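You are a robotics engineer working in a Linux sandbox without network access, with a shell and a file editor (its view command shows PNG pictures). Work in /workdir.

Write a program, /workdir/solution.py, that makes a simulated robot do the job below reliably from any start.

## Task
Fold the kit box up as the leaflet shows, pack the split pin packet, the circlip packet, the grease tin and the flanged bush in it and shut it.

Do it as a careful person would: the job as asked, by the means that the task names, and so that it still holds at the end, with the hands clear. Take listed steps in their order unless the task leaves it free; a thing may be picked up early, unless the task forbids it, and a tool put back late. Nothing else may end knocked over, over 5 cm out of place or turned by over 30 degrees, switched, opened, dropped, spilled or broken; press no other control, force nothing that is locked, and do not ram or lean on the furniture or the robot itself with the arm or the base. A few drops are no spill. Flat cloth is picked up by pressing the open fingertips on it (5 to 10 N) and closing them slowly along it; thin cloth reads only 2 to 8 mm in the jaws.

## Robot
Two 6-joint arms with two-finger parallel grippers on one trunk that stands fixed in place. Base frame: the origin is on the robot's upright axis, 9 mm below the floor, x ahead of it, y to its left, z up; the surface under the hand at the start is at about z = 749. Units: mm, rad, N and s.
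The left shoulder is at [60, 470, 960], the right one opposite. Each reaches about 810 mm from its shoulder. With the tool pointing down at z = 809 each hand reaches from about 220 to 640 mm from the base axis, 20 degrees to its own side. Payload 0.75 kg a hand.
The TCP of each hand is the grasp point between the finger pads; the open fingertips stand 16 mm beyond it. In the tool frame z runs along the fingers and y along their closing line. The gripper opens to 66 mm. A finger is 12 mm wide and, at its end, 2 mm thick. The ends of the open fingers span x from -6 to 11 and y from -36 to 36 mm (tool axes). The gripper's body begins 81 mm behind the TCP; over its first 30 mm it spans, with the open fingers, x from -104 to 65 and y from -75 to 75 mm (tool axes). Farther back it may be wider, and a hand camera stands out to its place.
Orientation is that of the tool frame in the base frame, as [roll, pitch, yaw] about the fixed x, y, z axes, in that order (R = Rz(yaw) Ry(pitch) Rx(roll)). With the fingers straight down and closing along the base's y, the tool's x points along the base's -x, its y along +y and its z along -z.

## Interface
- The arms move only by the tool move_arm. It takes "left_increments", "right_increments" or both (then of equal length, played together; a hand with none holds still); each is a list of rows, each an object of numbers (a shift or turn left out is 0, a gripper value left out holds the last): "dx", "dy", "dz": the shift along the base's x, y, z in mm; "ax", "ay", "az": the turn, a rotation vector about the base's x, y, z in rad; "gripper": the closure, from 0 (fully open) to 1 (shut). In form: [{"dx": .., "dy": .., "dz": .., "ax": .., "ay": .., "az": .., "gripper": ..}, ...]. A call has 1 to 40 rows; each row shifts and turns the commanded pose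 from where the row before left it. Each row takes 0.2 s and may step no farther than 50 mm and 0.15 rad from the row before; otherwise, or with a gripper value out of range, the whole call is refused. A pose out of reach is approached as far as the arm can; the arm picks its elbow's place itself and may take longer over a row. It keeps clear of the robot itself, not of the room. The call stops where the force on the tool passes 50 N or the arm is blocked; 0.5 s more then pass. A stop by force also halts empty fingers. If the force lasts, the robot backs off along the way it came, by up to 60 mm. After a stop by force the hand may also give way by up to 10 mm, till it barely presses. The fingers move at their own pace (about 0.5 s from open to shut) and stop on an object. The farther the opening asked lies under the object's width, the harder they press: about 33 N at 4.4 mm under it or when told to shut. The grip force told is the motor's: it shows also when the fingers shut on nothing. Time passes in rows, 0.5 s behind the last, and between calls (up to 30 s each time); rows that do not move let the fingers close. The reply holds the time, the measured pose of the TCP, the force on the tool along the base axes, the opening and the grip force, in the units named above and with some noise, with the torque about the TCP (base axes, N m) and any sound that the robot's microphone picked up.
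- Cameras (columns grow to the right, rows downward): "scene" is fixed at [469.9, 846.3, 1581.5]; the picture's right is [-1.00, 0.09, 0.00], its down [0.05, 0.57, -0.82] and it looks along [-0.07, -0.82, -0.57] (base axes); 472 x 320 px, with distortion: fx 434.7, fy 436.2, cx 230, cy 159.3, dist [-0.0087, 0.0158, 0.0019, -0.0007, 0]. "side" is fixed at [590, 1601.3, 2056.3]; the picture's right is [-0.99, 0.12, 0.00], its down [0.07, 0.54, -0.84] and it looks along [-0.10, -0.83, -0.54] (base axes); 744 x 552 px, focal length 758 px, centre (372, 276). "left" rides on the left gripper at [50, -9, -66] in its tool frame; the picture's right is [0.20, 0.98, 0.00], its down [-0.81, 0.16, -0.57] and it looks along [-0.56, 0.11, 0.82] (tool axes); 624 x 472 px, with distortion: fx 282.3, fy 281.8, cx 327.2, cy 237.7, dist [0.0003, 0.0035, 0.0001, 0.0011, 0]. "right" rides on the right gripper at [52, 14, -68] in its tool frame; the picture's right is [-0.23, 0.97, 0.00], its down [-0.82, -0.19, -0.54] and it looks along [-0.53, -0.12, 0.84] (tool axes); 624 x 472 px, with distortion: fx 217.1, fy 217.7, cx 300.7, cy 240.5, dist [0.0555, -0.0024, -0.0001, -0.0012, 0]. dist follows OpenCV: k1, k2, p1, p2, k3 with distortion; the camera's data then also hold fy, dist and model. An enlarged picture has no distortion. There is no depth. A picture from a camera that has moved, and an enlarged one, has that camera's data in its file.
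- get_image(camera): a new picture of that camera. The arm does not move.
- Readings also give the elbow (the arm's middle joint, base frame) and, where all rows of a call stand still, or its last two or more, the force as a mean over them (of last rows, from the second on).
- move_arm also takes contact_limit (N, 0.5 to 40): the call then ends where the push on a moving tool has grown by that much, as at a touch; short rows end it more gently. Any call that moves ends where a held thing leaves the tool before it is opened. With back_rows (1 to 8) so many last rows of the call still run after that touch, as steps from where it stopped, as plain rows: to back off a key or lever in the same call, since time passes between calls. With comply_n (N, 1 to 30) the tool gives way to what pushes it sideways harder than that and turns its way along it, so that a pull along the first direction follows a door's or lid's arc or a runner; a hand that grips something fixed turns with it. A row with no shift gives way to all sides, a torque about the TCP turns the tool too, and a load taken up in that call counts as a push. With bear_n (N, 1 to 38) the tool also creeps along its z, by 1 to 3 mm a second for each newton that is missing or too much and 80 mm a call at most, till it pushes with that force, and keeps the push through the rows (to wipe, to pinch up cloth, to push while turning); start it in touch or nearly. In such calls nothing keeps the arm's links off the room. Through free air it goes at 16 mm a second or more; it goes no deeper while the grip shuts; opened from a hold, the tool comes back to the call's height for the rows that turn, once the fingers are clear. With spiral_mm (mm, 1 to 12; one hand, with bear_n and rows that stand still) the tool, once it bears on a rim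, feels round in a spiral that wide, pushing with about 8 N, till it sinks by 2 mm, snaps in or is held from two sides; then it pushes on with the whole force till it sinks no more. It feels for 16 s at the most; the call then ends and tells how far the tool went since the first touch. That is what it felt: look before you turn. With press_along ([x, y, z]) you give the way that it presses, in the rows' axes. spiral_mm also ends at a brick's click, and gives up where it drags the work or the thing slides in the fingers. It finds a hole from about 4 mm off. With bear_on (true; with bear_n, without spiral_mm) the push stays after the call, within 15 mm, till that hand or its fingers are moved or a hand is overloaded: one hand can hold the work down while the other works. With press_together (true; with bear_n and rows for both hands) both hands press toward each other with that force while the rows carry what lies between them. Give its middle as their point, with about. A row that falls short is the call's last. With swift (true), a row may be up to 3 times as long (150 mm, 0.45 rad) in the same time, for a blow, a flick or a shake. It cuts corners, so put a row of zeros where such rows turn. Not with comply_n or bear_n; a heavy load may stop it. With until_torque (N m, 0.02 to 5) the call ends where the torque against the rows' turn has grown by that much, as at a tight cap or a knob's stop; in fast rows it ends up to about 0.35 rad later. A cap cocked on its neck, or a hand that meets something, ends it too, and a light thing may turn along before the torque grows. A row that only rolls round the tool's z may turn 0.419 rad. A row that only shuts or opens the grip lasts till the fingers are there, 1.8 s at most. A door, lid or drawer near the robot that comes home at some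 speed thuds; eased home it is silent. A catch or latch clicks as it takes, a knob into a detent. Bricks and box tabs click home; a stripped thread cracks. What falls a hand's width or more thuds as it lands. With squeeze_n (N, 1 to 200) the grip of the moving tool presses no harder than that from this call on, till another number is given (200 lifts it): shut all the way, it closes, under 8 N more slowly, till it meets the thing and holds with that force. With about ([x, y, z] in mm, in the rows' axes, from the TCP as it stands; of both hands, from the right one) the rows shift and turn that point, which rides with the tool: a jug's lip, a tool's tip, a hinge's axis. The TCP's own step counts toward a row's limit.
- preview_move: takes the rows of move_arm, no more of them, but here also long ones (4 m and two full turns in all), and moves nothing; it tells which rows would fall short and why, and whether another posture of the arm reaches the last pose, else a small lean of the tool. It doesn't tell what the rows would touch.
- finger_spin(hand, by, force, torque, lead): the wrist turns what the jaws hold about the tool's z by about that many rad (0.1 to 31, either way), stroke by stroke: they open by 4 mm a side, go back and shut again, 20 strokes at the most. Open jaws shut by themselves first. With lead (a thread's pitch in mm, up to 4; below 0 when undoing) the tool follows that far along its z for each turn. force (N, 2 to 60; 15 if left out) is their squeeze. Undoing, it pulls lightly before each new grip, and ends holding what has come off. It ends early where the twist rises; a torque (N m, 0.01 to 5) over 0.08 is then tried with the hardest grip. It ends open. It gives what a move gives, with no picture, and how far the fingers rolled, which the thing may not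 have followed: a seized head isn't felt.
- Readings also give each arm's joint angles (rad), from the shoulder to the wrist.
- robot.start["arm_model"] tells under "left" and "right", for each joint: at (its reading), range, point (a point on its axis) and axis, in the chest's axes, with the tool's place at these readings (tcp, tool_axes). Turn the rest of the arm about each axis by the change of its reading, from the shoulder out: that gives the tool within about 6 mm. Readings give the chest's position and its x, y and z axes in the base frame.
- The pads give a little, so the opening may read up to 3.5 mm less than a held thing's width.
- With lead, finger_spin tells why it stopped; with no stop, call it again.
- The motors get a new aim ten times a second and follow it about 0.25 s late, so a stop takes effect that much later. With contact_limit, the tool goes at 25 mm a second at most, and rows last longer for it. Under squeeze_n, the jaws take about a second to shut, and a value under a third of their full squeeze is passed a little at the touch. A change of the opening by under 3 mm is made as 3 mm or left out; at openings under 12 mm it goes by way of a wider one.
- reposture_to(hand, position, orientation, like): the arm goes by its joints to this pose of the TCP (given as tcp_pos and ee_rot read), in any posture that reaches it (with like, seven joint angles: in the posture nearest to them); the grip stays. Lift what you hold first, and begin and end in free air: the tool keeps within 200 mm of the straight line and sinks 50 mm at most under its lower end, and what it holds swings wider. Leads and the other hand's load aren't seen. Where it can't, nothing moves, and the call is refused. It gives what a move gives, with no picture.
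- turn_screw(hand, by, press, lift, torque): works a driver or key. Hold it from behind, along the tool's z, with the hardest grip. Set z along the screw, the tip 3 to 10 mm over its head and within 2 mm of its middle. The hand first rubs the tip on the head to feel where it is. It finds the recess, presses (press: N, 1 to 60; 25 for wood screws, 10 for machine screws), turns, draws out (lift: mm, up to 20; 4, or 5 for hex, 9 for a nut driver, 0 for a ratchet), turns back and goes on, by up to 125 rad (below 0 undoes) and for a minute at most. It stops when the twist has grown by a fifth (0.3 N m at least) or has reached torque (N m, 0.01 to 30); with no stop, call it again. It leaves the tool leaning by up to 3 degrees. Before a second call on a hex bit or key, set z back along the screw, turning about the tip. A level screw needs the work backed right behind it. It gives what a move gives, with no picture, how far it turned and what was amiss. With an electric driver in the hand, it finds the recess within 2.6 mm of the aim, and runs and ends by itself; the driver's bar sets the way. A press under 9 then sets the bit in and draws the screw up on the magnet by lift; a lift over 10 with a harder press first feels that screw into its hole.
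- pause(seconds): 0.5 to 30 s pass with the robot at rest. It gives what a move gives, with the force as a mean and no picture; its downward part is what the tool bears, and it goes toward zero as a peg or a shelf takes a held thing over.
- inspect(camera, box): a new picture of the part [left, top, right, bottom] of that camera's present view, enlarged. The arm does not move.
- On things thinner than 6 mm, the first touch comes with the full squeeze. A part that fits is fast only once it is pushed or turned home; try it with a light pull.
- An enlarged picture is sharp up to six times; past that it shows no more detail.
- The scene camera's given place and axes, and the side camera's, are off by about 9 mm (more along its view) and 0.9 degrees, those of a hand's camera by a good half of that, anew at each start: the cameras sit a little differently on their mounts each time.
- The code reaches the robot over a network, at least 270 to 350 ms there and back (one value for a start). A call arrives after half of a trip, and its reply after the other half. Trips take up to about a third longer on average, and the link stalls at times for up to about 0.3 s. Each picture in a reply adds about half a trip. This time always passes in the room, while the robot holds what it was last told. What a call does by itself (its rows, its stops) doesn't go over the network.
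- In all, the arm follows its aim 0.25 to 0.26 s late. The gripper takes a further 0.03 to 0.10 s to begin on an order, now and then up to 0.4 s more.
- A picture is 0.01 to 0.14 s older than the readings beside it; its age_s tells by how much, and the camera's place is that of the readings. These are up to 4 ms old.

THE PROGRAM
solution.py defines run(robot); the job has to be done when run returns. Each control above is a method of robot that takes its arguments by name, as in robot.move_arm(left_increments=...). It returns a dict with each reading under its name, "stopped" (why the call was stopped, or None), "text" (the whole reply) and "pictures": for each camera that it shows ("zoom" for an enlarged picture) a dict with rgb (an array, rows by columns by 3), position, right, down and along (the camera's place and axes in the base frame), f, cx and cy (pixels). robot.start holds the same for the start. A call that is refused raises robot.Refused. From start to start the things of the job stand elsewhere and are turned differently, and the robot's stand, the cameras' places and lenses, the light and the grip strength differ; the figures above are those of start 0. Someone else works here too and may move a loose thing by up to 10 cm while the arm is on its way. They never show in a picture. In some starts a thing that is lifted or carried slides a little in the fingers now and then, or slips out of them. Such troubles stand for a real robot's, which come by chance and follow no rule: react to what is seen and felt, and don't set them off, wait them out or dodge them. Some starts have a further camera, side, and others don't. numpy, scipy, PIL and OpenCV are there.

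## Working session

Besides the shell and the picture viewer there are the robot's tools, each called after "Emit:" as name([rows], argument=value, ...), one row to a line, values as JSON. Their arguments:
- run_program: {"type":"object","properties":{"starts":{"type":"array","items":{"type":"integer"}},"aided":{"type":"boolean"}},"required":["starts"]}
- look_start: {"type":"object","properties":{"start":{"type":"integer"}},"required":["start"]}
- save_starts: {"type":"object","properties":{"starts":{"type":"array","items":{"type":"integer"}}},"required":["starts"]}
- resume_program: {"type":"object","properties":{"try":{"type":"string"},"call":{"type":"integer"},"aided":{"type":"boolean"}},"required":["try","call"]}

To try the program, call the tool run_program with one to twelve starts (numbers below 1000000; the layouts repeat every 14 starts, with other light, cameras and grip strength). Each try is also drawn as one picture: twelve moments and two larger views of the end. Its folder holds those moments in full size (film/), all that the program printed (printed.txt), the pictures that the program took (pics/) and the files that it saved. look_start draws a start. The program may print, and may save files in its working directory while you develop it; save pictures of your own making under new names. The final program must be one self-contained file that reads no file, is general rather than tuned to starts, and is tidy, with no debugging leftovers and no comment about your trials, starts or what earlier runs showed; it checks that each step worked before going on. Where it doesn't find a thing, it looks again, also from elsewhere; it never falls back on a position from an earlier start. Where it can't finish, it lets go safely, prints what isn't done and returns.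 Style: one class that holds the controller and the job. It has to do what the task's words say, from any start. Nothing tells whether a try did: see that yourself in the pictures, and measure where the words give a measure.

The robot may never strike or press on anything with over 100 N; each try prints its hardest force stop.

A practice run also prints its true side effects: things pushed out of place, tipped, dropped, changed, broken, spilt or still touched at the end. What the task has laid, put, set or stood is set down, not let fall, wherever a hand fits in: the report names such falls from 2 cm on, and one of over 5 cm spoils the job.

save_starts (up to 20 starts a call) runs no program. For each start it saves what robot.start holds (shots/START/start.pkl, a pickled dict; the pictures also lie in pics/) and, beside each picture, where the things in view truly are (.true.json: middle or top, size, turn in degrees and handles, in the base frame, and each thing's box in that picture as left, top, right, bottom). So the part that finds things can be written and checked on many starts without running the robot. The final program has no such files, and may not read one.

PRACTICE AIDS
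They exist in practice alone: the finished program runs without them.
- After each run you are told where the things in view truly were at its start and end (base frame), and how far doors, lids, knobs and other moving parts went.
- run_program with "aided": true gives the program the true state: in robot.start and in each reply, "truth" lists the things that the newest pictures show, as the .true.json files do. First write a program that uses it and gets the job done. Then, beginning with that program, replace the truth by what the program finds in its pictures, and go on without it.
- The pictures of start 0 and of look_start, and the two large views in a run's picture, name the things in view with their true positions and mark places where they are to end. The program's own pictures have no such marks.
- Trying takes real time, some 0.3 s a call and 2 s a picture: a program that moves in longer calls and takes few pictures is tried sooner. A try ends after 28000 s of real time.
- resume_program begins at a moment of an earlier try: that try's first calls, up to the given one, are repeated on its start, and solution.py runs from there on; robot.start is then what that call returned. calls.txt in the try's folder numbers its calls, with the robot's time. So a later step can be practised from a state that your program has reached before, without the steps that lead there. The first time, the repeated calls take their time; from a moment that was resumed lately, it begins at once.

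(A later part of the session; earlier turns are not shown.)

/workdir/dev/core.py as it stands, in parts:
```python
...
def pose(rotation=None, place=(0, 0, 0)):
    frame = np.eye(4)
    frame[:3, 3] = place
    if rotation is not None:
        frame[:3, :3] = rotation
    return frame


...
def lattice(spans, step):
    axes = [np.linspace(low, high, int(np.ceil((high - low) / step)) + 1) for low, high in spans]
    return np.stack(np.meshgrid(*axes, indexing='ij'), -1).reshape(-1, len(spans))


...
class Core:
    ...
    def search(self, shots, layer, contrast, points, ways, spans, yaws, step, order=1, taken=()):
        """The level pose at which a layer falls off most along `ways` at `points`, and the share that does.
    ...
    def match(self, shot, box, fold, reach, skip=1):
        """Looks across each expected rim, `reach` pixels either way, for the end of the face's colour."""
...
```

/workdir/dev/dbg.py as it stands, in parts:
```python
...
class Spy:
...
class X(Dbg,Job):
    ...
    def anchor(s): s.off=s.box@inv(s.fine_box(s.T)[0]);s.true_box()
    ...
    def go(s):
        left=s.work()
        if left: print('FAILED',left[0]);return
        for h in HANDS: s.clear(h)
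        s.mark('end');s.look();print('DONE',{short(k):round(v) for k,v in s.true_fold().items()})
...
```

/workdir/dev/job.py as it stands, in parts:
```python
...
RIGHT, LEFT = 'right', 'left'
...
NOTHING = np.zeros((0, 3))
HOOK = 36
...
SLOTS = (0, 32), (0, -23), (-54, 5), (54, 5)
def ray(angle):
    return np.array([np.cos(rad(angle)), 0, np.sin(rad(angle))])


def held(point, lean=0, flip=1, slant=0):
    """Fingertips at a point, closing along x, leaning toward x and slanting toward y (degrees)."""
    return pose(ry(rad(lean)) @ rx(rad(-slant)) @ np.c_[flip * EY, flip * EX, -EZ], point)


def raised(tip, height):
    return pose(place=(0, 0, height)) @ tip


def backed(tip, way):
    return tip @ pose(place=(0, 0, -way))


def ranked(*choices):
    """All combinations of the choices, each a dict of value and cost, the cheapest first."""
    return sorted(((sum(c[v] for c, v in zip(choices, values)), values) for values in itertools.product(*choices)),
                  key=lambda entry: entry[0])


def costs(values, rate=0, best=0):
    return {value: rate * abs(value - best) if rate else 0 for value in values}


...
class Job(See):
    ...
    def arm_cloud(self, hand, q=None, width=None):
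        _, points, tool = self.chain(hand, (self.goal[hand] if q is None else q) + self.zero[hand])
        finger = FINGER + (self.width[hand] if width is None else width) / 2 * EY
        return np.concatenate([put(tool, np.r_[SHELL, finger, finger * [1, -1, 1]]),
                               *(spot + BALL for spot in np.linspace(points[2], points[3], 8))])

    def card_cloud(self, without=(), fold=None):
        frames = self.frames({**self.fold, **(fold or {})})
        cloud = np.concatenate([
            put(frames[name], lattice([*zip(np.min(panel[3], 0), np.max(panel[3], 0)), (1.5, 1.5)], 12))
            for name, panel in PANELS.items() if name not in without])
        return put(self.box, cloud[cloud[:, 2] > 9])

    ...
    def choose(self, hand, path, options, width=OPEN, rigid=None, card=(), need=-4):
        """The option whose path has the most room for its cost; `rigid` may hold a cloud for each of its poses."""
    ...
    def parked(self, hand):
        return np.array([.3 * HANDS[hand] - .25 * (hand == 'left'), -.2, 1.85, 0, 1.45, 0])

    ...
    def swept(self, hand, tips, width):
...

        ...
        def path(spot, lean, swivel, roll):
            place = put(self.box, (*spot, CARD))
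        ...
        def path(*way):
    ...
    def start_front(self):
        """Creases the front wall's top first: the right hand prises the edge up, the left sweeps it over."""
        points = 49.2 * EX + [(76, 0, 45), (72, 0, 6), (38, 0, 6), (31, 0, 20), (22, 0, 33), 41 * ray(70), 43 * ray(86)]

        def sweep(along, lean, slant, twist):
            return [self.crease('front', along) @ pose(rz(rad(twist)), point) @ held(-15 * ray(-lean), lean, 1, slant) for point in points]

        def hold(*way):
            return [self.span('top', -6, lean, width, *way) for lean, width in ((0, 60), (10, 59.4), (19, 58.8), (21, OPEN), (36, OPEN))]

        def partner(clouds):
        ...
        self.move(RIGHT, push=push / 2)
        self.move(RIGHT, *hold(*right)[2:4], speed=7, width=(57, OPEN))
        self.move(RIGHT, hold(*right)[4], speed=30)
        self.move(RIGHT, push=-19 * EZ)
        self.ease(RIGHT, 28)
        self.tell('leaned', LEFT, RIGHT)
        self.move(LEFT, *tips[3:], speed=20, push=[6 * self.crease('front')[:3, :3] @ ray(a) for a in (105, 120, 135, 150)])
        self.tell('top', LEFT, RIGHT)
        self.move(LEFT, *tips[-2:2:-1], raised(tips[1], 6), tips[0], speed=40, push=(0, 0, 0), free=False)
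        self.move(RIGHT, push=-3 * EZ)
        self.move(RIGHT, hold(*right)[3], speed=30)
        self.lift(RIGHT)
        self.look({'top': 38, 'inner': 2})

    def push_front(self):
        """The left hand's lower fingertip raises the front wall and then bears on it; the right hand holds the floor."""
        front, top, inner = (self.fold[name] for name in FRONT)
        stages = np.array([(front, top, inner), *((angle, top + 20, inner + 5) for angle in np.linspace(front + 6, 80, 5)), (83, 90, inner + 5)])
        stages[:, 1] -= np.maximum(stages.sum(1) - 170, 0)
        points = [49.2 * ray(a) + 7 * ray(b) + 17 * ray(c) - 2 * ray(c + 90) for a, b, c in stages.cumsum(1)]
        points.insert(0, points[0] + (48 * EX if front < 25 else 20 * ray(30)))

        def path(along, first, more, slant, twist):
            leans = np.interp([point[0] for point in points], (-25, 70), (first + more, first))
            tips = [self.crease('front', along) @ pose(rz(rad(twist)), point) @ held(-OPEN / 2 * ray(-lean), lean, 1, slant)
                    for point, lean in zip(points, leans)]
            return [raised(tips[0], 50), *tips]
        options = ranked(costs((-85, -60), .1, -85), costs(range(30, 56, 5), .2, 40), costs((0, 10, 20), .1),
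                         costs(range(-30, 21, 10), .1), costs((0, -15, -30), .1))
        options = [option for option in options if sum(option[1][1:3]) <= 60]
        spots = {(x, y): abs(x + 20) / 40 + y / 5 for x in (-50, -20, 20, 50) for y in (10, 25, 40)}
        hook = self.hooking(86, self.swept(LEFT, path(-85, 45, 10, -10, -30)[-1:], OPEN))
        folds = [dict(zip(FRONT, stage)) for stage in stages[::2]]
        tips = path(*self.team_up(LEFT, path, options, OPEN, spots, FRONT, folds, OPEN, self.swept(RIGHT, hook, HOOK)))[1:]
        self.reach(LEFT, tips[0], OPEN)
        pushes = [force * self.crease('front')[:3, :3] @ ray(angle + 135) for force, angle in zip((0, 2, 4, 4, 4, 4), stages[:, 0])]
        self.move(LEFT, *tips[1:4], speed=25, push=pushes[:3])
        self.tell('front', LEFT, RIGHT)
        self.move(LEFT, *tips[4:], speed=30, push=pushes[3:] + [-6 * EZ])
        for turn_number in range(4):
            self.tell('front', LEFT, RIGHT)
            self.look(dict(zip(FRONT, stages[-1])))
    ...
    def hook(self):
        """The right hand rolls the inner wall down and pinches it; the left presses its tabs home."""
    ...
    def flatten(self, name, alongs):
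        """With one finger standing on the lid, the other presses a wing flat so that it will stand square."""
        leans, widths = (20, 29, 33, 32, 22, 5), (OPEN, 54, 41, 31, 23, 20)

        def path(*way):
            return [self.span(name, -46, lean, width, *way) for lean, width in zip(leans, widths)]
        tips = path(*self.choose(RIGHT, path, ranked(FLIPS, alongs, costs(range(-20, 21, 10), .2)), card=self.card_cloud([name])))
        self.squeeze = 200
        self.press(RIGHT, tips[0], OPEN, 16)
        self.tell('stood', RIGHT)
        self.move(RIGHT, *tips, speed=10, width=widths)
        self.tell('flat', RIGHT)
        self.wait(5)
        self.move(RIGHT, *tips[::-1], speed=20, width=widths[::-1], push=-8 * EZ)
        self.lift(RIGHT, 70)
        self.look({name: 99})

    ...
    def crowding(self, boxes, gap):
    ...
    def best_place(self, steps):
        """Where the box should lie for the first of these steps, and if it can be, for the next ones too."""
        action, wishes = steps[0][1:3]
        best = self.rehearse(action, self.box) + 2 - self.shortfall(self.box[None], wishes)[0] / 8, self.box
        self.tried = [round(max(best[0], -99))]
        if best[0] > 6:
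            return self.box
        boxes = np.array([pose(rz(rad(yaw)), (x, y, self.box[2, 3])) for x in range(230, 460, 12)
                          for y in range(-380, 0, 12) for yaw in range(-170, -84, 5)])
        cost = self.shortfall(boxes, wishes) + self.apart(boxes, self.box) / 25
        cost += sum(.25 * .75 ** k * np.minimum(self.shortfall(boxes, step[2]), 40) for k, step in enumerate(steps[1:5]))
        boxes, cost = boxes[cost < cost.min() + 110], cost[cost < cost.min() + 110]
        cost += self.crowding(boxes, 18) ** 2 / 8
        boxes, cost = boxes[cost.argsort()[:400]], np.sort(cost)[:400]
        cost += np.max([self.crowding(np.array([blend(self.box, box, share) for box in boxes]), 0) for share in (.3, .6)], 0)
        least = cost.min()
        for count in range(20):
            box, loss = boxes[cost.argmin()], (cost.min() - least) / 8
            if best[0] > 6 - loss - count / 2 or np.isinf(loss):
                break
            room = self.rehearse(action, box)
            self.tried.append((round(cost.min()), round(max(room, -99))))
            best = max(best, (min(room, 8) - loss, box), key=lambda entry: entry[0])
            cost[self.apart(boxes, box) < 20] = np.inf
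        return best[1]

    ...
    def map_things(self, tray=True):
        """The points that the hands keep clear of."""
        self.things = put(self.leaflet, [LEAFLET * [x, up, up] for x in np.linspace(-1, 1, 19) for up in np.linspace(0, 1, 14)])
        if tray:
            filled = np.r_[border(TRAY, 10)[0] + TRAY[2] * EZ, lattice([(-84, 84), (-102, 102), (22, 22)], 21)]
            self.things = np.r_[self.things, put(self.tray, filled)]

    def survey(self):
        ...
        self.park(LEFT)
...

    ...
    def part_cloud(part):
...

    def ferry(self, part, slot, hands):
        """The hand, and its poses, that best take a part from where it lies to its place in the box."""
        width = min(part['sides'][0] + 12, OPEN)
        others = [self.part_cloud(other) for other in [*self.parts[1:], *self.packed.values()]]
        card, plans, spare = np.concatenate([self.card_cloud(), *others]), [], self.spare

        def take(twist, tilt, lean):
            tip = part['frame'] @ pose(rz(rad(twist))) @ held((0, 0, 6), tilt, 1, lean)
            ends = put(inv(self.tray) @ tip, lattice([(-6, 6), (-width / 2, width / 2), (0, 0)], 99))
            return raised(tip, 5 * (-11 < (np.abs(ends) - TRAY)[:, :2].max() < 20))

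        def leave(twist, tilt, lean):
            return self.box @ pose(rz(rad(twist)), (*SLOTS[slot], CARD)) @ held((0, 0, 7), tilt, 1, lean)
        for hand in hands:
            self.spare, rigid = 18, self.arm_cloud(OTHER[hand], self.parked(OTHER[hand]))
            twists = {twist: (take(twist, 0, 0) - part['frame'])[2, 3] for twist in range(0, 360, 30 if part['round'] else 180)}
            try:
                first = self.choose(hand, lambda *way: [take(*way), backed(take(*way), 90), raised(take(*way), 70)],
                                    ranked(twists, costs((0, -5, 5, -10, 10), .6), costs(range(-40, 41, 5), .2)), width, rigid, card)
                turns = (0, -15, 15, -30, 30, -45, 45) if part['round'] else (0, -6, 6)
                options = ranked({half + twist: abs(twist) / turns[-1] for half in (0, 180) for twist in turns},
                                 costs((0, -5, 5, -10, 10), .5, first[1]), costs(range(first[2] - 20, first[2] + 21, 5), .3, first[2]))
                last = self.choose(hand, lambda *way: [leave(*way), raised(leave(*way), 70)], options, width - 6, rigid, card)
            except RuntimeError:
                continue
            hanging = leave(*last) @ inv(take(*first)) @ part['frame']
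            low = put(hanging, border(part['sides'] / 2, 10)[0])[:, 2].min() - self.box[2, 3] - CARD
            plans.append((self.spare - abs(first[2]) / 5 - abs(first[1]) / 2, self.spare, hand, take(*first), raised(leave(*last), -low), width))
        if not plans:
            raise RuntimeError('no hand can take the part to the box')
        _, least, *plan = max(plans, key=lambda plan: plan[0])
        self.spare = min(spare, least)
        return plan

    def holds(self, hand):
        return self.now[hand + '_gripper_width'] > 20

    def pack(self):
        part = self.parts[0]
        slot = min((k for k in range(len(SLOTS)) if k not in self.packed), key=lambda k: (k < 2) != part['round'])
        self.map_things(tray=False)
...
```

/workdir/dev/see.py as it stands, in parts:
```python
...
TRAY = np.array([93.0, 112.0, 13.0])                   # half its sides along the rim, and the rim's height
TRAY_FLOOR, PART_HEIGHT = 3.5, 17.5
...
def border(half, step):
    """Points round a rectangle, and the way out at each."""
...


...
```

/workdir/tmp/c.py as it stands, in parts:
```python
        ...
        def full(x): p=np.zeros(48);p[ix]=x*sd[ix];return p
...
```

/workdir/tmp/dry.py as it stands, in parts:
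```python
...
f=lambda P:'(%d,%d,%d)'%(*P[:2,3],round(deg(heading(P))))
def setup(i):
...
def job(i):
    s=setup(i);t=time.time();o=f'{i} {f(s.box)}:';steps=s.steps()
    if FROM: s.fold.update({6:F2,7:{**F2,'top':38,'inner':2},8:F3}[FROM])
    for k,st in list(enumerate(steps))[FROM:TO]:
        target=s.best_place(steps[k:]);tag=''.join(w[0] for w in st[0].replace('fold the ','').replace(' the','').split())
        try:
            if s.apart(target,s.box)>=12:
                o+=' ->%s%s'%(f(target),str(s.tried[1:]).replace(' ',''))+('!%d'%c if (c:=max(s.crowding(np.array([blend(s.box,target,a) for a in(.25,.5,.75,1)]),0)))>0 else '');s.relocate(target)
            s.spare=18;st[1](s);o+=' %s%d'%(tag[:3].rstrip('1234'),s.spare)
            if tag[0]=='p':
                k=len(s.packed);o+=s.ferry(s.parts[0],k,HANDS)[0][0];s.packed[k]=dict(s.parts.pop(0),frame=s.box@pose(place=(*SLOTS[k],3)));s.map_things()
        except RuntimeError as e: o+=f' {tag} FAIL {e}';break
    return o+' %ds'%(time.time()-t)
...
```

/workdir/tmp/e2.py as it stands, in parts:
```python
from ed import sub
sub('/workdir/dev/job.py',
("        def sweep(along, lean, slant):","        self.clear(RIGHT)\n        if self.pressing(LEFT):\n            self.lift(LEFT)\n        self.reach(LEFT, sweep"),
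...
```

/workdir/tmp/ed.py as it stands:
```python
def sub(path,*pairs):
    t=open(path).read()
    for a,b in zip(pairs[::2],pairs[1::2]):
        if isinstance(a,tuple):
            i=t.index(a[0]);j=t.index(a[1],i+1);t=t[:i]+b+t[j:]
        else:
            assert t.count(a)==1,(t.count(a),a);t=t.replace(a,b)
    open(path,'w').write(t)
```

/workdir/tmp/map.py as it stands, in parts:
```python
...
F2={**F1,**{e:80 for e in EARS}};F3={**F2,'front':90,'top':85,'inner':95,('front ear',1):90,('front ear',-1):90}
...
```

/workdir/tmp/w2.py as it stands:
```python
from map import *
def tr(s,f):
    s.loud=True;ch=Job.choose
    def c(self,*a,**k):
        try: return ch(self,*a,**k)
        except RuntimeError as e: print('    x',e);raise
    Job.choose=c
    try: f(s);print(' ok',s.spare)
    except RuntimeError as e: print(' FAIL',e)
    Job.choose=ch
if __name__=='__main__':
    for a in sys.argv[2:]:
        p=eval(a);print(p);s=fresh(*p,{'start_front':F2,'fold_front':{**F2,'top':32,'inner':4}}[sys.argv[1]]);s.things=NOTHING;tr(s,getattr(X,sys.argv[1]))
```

```bash
cd /workdir/tmp; python3 - <<'EOF'
from ed import sub
sub('/workdir/dev/job.py',
"[(76, 0, 45), (72, 0, 6), (38, 0, 6),","[(70, 0, 45), (59, 0, 9), (40, 0, 7),",
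"filled = np.r_[border(TRAY, 10)[0] + TRAY[2] * EZ, lattice([(-84, 84), (-102, 102), (22, 22)], 21)]",
"filled = np.r_[border(TRAY, 10)[0] + 9 * EZ, lattice([(-84, 84), (-102, 102), (18, 18)], 21)]")
EOF
cat > w5.py <<'EOF'
from dry import *
from w2 import tr
for a in sys.argv[2:]:
    i,x,y,w=eval(a);s=setup(i);s.fold.update({'start_front':F2,'fold_front':{**F2,'top':38,'inner':2}}[sys.argv[1]]);s.box=pose(rz(rad(w)),(x,y,s.box[2,3]))
    print(a,'tray in box',f(inv(s.box)@s.tray),'crowd',s.crowding(s.box[None],18));tr(s,getattr(X,sys.argv[1]))
EOF
python3 w5.py start_front 7,350,-308,-155 7,362,-320,-145 13,374,-320,-140 11,350,-284,-155 3,362,-224,-150 | cut -c1-140;  python3 w5.py fold_front 7,374,-260,-130 11,326,-248,-165 10,374,-248,-140| cut -c1-140
```

```text
7,350,-308,-155 tray in box (-170,-264,52) crowd [0.]
   choose r (1, 25, -10) card 14
   choose l (-85, 45, 10, -30) thing -3
   choose r (1, 0, -10) card 13
    x the left hand has no room {'thing': 244, 'wrist': 14, 'limits': 79, 'bench': 12, 'platform': 1}
   choose r (1, 0, 0) card 10
   choose l (-85, 45, 0, -30) thing -3
   choose r (1, 25, 0) card 5
   choose l (-85, 40, 0, -15) thing -1
   choose r (1, 0, 10) card 3
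   choose l (-85, 40, 0, -15) thing 0
 ok -0.478116199031442
7,362,-320,-145 tray in box (-211,-247,42) crowd [0.]
   choose r (1, 25, -10) card 14
   choose l (-85, 45, 20, -30) wrist -3
   choose r (1, 0, -10) card 13
   choose l (-85, 50, -10, -15) thing -4
   choose r (1, 0, 0) card 10
   choose l (-85, 45, 0, -30) thing 1
   choose r (1, 25, 0) platform 3
   choose l (-85, 40, -10, 0) thing 0
   choose r (1, 0, 10) card 3
   choose l (-85, 40, -10, 0) thing 4
    x the right hand has no room {'platform': 6, 'limits': 2, 'wrist': 3}
 ok 2.6792442246596906
13,374,-320,-140 tray in box (-226,-222,45) crowd [0.]
   choose r (1, 25, -10) card 14
   choose l (-85, 45, 20, -30) thing -2
   choose r (1, 0, -10) card 13
    x the left hand has no room {'thing': 239, 'wrist': 15, 'limits': 58, 'platform': 26, 'bench': 12}
   choose r (1, 0, 0) card 10
   choose l (-85, 45, 0, -30) thing -1
   choose r (1, 25, 0) card 5
   choose l (-85, 40, -10, 0) thing 0
   choose r (1, 0, 10) card 3
   choose l (-85, 40, -10, 0) thing 1
 ok 0.7556139081232196
11,350,-284,-155 tray in box (-127,-313,52) crowd [10.26]
   choose r (1, 25, -10) card 14
   choose l (-85, 45, 10, -30) thing -3
   choose r (1, 0, -10) card 13
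    x the left hand has no room {'thing': 262, 'wrist': 15, 'limits': 60, 'bench': 12, 'platform': 1}
   choose r (1, 0, 0) card 10
   choose l (-85, 45, 0, -30) thing 0
   choose r (1, 25, 0) card 5
   choose l (-85, 45, 0, -15) thing 1
   choose r (1, 0, 10) card 3
   choose l (-85, 40, -10, 0) thing 2
 ok 1.697126200293141
3,362,-224,-150 tray in box (-166,-304,70) crowd [0.]
   choose r (1, 25, -10) card 14
   choose l (-60, 50, -10, 0) thing -2
   choose r (1, 0, -10) card 13
   choose l (-85, 50, -10, 0) thing -4
   choose r (1, 0, 0) card 10
   choose l (-85, 45, 0, -30) thing 1
   choose r (1, 25, 0) card 5
   choose l (-85, 45, 0, -15) thing 3
   choose r (1, 0, 10) card 3
   choose l (-85, 40, -10, 0) thing 5
   choose r (1, 0, 20) wrist 1
   choose l (-85, 40, -10, -30) thing 13
 ok 2.679244224659719
7,374,-260,-130 tray in box (-214,-155,27) crowd [11.96]
   choose r (1, 70, 0, -8) thing 18
   choose l (-85, 40, 10, 0, -15) thing -3
   choose r ((20, 10), 25, 90, 180) card 18
   choose l (-85, 40, 0, 0, -30) thing -3
   choose r ((20, 10), 25, 90, 180) card 18
   choose l (-85, 40, 20, 0, -15) thing -3
   choose r ((20, 10), 25, 90, 180) card 18
   choose l (-85, 40, 10, 0, -30) thing -3
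   choose r ((20, 10), 25, 90, 180) card 18
   choose l (-85, 35, 10, 0, -15) thing -3
   choose r ((20, 10), 25, 90, 180) card 18
   choose l (-60, 35, 20, -20, 0) wrist 0
   choose r ((20, 10), 25, 90, 180) card 18
   choose r (-1, 55, 0, 8) thing 9
   choose l ((-55, -63.5, 54), 50, 0, -90) wrist 6
 ok 0.41659497043958493
11,326,-248,-165 tray in box (-84,-289,62) crowd [0.]
   choose r (-1, 55, -10, -8) thing 6
   choose l (-60, 35, 20, -10, 0) thing -3
   choose r ((20, 10), 15, 60, 180) wrist 16
    x the left hand has no room {'thing': 393, 'wrist': 22, 'limits': 88}
   choose r (-1, 70, -10, -8) thing 3
   choose l ((-55, -63.5, 54), 60, -20, 90) thing 5
 ok -2.9270411657720423
10,374,-248,-140 tray in box (-193,-231,40) crowd [0.]
   choose r (1, 70, 0, -8) thing 18
   choose l (-85, 40, 20, 0, 0) thing -1
   choose r ((20, 10), 15, 90, 180)  18
   choose l (-85, 30, 20, 0, -15) thing 2
   choose r ((20, 10), 15, 90, 180)  18
   choose l (-85, 35, 20, 0, -15) thing 1
   choose r ((20, 10), 15, 90, 180)  18
   choose l (-60, 35, 20, -20, 0) thing 4
   choose r ((20, 10), 15, 90, 180)  18
   choose l (-85, 35, 10, 0, -30) limits 1
   choose r ((20, 10), 15, 90, 180)  18
   choose l (-85, 35, 20, 0, -30) thing 2
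   choose r ((20, 10), 15, 90, 180)  18
   choose r (1, 70, 10, -8) thing 7
   choose l ((-55, -63.5, 54), 50, -10, -90) limits 8
 ok 3.8864199314522843
```

```bash
cd /workdir/tmp; python3 - <<'EOF'
from ed import sub
sub('/workdir/dev/job.py',
"[(70, 0, 45), (59, 0, 9),","[(95, 0, 50), (59, 0, 9),",
"(48 * EX if front < 25 else 20 * ray(30))","(36 * ray(14) if front < 25 else 20 * ray(30))",
"FRONT, folds, OPEN, self.swept(RIGHT, hook, HOOK)))[1:]","FRONT, folds, OPEN, [NOTHING] * len(points) + [self.swept(RIGHT, hook[:3], HOOK)]))[1:]",
"*tips[-2:2:-1], raised(tips[1], 6), tips[0]","*tips[-2:2:-1], raised(tips[1], 12), tips[0]")
EOF
time FROM=6 TO=8 python3 dry.py 1 3 6 7 10 11 12 13 | cut -c1-260
```

```text
1 (300,-205,-140): ->(350,-248,-155)[(16,3),(17,4),(20,3),(21,4)] cfw3 ->(362,-236,-145)[(20,-99),(20,9)] lfw8 26s
3 (308,-150,-95): ->(362,-224,-150)[(13,3),(13,2),(14,2),(14,5)] cfw4 lfw9 21s
6 (302,-199,-142): ->(422,-248,-115)[(25,1),(26,12)]!11 cfw12 lfw8 9s
7 (355,-266,-106): ->(374,-308,-145)[(22,3),(23,3),(24,2),(28,-1),(29,2)] cfw3 ->(374,-236,-115)[(38,2),(42,-2),(42,-99),(44,-99),(45,-2),(46,4)] lfw3 68s
10 (372,-288,-97): ->(374,-272,-140)[(17,3),(18,2),(18,2),(19,5)] cfw5 ->(386,-236,-135)[(14,1),(16,-99),(19,-3),(19,1),(21,-1),(21,1),(22,0),(24,9)] lfw8 78s
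11 (343,-208,-101): ->(338,-296,-160)[(24,-2),(25,1),(28,-99),(29,4)] cfw3 ->(326,-236,-165)[(22,-2),(25,-99),(26,3),(32,1)] lfw3 55s
12 (314,-124,-106): ->(362,-176,-150)[(11,3),(11,2),(12,4),(12,5)] cfw5 lfw8 22s
13 (362,-285,-101): ->(362,-320,-145)[(20,0),(27,0),(28,1),(29,0),(30,-99),(32,-99),(32,0),(34,-3)] cfw1 ->(386,-248,-110)[(37,7)] lfw6 38s
real	2m49.842s
user	5m15.405s
sys	0m2.457s
```

```bash
cd /workdir/tmp; python3 - <<'EOF'
from ed import sub
sub('/workdir/dev/job.py',"        cost += np.max([self.crowding(np.array([blend","        cost += 3 * np.max([self.crowding(np.array([blend")
sub('/workdir/tmp/dry.py',"str(s.tried[1:]).replace(' ','')","'[%d]'%(len(s.tried)-1)")
EOF
time FROM=8 python3 dry.py | cut -c1-300
```

```text
0 (269,-138,-136): rw FAIL the card would meet the platform 4s
1 (300,-205,-140): rw FAIL the card would meet the platform 2s
2 (290,-85,-145): rw FAIL the card would meet the platform 4s
3 (308,-150,-95): rw FAIL the right hand has no room {'bench': 19, 'limits': 11} 3s
4 (301,-158,-121): rw FAIL the right hand has no room {'bench': 30} 3s
5 (402,-77,-121): rw FAIL the right hand has no room {'limits': 122, 'card': 4} 3s
6 (302,-199,-142): rw FAIL the card would meet the platform 2s
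7 (355,-266,-106): rw FAIL the right hand has no room {'bench': 26, 'limits': 4} 4s
8 (341,-181,-128): rw FAIL the right hand has no room {'bench': 30} 3s
9 (357,-153,-129): rw FAIL the right hand has no room {'bench': 30} 3s
10 (372,-288,-97): rw FAIL the right hand has no room {'bench': 21, 'limits': 9} 4s
11 (343,-208,-101): rw FAIL the right hand has no room {'bench': 21, 'limits': 9} 4s
12 (314,-124,-106): rw FAIL the right hand has no room {'bench': 20, 'limits': 10} 4s
13 (362,-285,-101): rw FAIL the right hand has no room {'bench': 23, 'limits': 7} 3s
real	0m28.286s
user	0m49.858s
sys	0m2.531s
```

```bash
cd /workdir/tmp; python3 - <<'EOF'
from ed import sub
sub('/workdir/dev/job.py',"costs(range(-20, 21, 10), .2)), card=self.card_cloud([name])))\n        self.squeeze = 200\n        self.press","costs(range(-20, 21, 10), .2)), 20, card=self.card_cloud([name])))\n        self.squeeze = 200\n        self.press")
EOF
time FROM=8 python3 dry.py | cut -c1-300
```

```text
0 (269,-138,-136): ->(374,-188,-150)[1]!3 rw16 lw14 ->(326,-140,-150)[1] rbw17 pp9r pp14r pp3l pp7r sl18 9s
1 (300,-205,-140): ->(326,-188,-140)[6] rw17 lw17 rbw15 pp9r pp18r pp9r pp10r sl17 5s
2 (290,-85,-145): ->(326,-92,-150)[1]!1 rw17 lw15 rbw17 pp6l pp11l pp7l pp5l sl18 6s
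3 (308,-150,-95): ->(326,-140,-145)[5] rw16 lw12 rbw15 pp17r pp13r ->(326,-116,-145)[2] pp8l pp5l sl18 7s
4 (301,-158,-121): rw7 lw7 rbw17 ->(326,-116,-135)[9] pp1l pp8l pp2l pp9r sl17 11s
5 (402,-77,-121): ->(338,-116,-150)[1] rw17 lw14 rbw18 ->(338,-92,-150)[3] pp4l pp9l pp6l pp4l sl18 8s
6 (302,-199,-142): ->(302,-200,-125)[4]!0 rw5 lw5 rbw16 pp17r pp12r pp7r pp5r ->(350,-200,-125)[1] sl18 7s
7 (355,-266,-106): rw11 lw13 ->(314,-236,-110)[2] rbw9 pp18r pp18r pp3o4 FAIL no hand can take the part to the box 12s
8 (341,-181,-128): rw14 lw10 rbw12 pp16r ->(326,-140,-135)[3] pp6l pp4l pp9r sl17 8s
9 (357,-153,-129): rw12 ->(314,-140,-140)[2] lw7 rbw16 ->(314,-116,-140)[2] pp8l pp10l pp3o4 FAIL no hand can take the part to the box 10s
10 (372,-288,-97): ->(266,-284,-95)[1] rw7 lw7 rbw7 pp13r pp18r pp4r ->(362,-224,-120)[3] pp5r sl13 8s
11 (343,-208,-101): ->(302,-200,-125)[5] rw5 lw5 rbw14 pp17r pp15r pp8r pp7r ->(350,-200,-125)[1] sl17 6s
12 (314,-124,-106): ->(314,-128,-145)[3] rw6 lw6 rbw17 pp10r pp7l pp5l ->(314,-104,-145)[10] pp0l sl17 8s
13 (362,-285,-101): ->(266,-284,-95)[4] rw7 lw7 rbw7 pp18r pp18r ->(302,-248,-140)[1]!0 pp8r ->(302,-236,-145)[2] pp5r sl13 9s
real	1m5.731s
user	1m56.474s
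sys	0m4.719s
```

```bash
cd /workdir/tmp; cat > w6.py <<'EOF'
from dry import *
from w2 import tr
for a in sys.argv[1:]:
    i,x,y,w=eval(a);s=setup(i);s.fold.update(F5);s.box=pose(rz(rad(w)),(x,y,s.box[2,3]))
    for k in range(2): s.packed[k]=dict(s.parts.pop(0),frame=s.box@pose(place=(*SLOTS[k],3)))
    print(a,[(f(p['frame']),p['sides'],[round(norm(p['frame'][:2,3]-s.shoulder[h][:2])) for h in HANDS]) for p in s.parts],[p['sides'] for p in s.packed.values()],'crowd',s.crowding(s.box[None],18));tr(s,X.pack)
EOF
python3 w6.py 7,314,-236,-110 7,326,-212,-140 9,314,-116,-140 9,314,-92,-150| cut -c1-220
```

```text
7,314,-236,-110 [('(442,47,41)', array([37., 61.]), [570, 643]), ('(422,-54,38)', array([45., 54.]), [637, 552])] [array([50., 50.]), array([42., 42.])] crowd [0.]
   choose l (0, 0, 15)  18
    x the left hand has no room {'limits': 270}
    x the right hand has no room {'limits': 170}
 FAIL no hand can take the part to the box
7,326,-212,-140 [('(442,47,41)', array([37., 61.]), [570, 643]), ('(422,-54,38)', array([45., 54.]), [637, 552])] [array([50., 50.]), array([42., 42.])] crowd [15.66]
   choose l (0, 0, 15)  18
    x the left hand has no room {'limits': 270}
    x the right hand has no room {'limits': 170}
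 FAIL no hand can take the part to the box
9,314,-116,-140 [('(605,50,125)', array([43., 71.]), [688, 753]), ('(527,-5,-67)', array([44., 53.]), [666, 659])] [array([50., 50.]), array([41., 41.])] crowd [0.]
    x the left hand has no room {'limits': 170}
    x the right hand has no room {'limits': 170}
 FAIL no hand can take the part to the box
9,314,-92,-150 [('(605,50,125)', array([43., 71.]), [688, 753]), ('(527,-5,-67)', array([44., 53.]), [666, 659])] [array([50., 50.]), array([41., 41.])] crowd [0.]
    x the left hand has no room {'limits': 170}
    x the right hand has no room {'limits': 170}
 FAIL no hand can take the part to the box
```

```bash
cd /workdir/tmp; python3 - <<'EOF'
from ed import sub
sub('/workdir/dev/job.py',("    def ferry(self, part, slot, hands):","    def holds(self"),
'''    def ferry(self, part, slot, hands):
        """The hand, and its poses, that best take a part from where it lies to its place in the box."""
        others = [self.part_cloud(other) for other in [*self.parts[1:], *self.packed.values()]]
        card, plans, spare = np.concatenate([self.card_cloud(), *others]), [], self.spare

        def opening(skew):
            return min((part['sides'][0] + 12) / np.cos(rad(skew)) + abs(skew) / 6, OPEN)

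        def take(twist, skew, tilt, lean):
            tip = part['frame'] @ pose(rz(rad(twist + skew))) @ held((0, 0, 0), tilt, 1, lean)
            ends = put(inv(self.tray) @ tip, [(x, y * opening(skew), 0) for x in (-6, 6) for y in (-.5, .5)])
            outside = (np.abs(ends) - TRAY)[:, :2].max(1)
            ground = np.where((-11 < outside) & (outside < 20), 11, TRAY_FLOOR * (outside < 0))
            tip = raised(tip, max((ground + 2 - ends[:, 2]).max(), 5))
            return [tip, backed(tip, 90), raised(tip, 70)]

        def leave(twist, tilt, lean):
            tip = self.box @ pose(rz(rad(twist)), (*SLOTS[slot], CARD)) @ held((0, 0, 7 + abs(tilt) / 4), tilt, 1, lean)
            return [tip, raised(tip, 70)]
        twists, skews = (range(0, 360, 30), (0,)) if part['round'] else ((0, 180), range(-24, 25, 12))
        grips = ranked(costs(twists), costs(skews, .3), costs(range(-15, 16, 5), .6), costs(range(-40, 41, 5), .2))
        for hand in hands:
            self.spare, rigid = 18, self.arm_cloud(OTHER[hand], self.parked(OTHER[hand]))
            try:
                _, skew, tilt, lean = first = self.choose(hand, take, grips, opening(0), rigid, card)
                turns = (0, -15, 15, -30, 30, -45, 45) if part['round'] else (0, -6, 6)
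                options = ranked({half + twist + skew / 2: abs(twist) / turns[-1] for half in (0, 180) for twist in turns},
                                 costs(range(tilt - 10, tilt + 11, 5), .5, tilt), costs(range(lean - 20, lean + 21, 5), .3, lean))
                start, end = take(*first)[0], leave(*self.choose(hand, leave, options, opening(0) - 6, rigid, card))[0]
            except RuntimeError:
                continue
            low = put(end @ inv(start) @ part['frame'], border(part['sides'] / 2, 10)[0])[:, 2].min() - self.box[2, 3] - CARD
            plans.append((self.spare - np.abs(first[1:]) @ (.3, .6, .2), self.spare, hand, start, raised(end, -low), opening(skew)))
        if not plans:
            raise RuntimeError('no hand can take the part to the box')
        _, least, *plan = max(plans, key=lambda plan: plan[0])
        self.spare = min(spare, least)
        return plan

''')
EOF
python3 w6.py 7,314,-236,-110 9,314,-116,-140 9,314,-92,-150| cut -c1-220; time FROM=8 python3 dry.py 4 5 7 9 10 12 | cut -c1-300
```

```text
7,314,-236,-110 [('(442,47,41)', array([37., 61.]), [570, 643]), ('(422,-54,38)', array([45., 54.]), [637, 552])] [array([50., 50.]), array([42., 42.])] crowd [0.]
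   choose l (0, 0, 0, 15)  18
    x the left hand has no room {'limits': 270}
   choose r (0, 0, -15, -5) limits 4
   choose r (0.0, -5, -5) card 12
 ok 4.084481974498841
9,314,-116,-140 [('(605,50,125)', array([43., 71.]), [688, 753]), ('(527,-5,-67)', array([44., 53.]), [666, 659])] [array([50., 50.]), array([41., 41.])] crowd [0.]
   choose l (180, -24, -15, -35) limits 4
   choose l (-12.0, -10, -20) card -2
    x the right hand has no room {'limits': 1190}
 ok -1.5133127767340806
9,314,-92,-150 [('(605,50,125)', array([43., 71.]), [688, 753]), ('(527,-5,-67)', array([44., 53.]), [666, 659])] [array([50., 50.]), array([41., 41.])] crowd [0.]
   choose l (180, -24, -15, -35) limits 4
   choose l (-6.0, -5, -20) limits 5
    x the right hand has no room {'limits': 1190}
 ok 4.467385175531777
4 (301,-158,-121): rw7 lw7 rbw17 ->(326,-116,-135)[9] pp1l pp8l pp6l pp9r sl17 8s
5 (402,-77,-121): ->(338,-116,-150)[1] rw17 lw14 rbw18 ->(338,-92,-150)[3] pp4l pp9l pp6l pp4l sl18 7s
7 (355,-266,-106): rw11 lw13 ->(314,-236,-110)[2] rbw9 pp18r pp18r pp4r pp8r ->(338,-236,-130)[1] sl14 11s
9 (357,-153,-129): rw12 ->(314,-140,-140)[2] lw7 rbw16 ->(314,-116,-140)[2] pp8l pp10l ->(326,-116,-135)[10] pp1l ->(350,-116,-135)[2] pp9r sl18 14s
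10 (372,-288,-97): ->(266,-284,-95)[1] rw7 lw7 rbw7 pp13r pp18r pp4r ->(338,-236,-130)[2] pp7r sl14 8s
12 (314,-124,-106): ->(314,-128,-145)[3] rw6 lw6 rbw17 pp10r pp7l pp5l ->(314,-104,-145)[10] pp0l sl17 9s
real	0m33.130s
user	0m57.529s
sys	0m2.074s
```

```bash
cd /workdir; cat > solution.py <<'EOF'
import sys;sys.path[:0]=['/workdir/dev']
from dbg import *
@guarded
def run(robot):
    s=X(Spy(robot)); s.survey(); s.anchor(); s.go()
EOF
cp solution.py tmp/drv_full.py
cat > tmp/sum.py <<'EOF'
import sys,glob,re
for d in sorted(glob.glob(f'/workdir/runs/{sys.argv[1]}_start*')):
    n=int(d.split('start')[1]);o=f'{n}(L{n%14}):'
    for l in open(d+'/full.txt'):
        m=re.match(r'STEP (\d+).*call (\d+)',l)
        if m: o+=f' {m[1]}'+(f'@{m[2]}' if int(m[1])>5 else '')
        elif 'move to' in l: o+='m'
        elif 'BADPOSE' in l: o+=' <'+re.search(r'BADPOSE.*?\] \S+',l)[0]+'>'
        elif 'slip stop' in l or 'out of reach' in l or 'SOUND' in l and 'click' not in l: o+=' <'+l.strip()[:50]+'>'
        elif not l.startswith((' ','[','MARK','blank','calib')): o+=' <<'+l.strip()[:150]+'>>'
    print(o)
EOF
```

```text
(no output)
```

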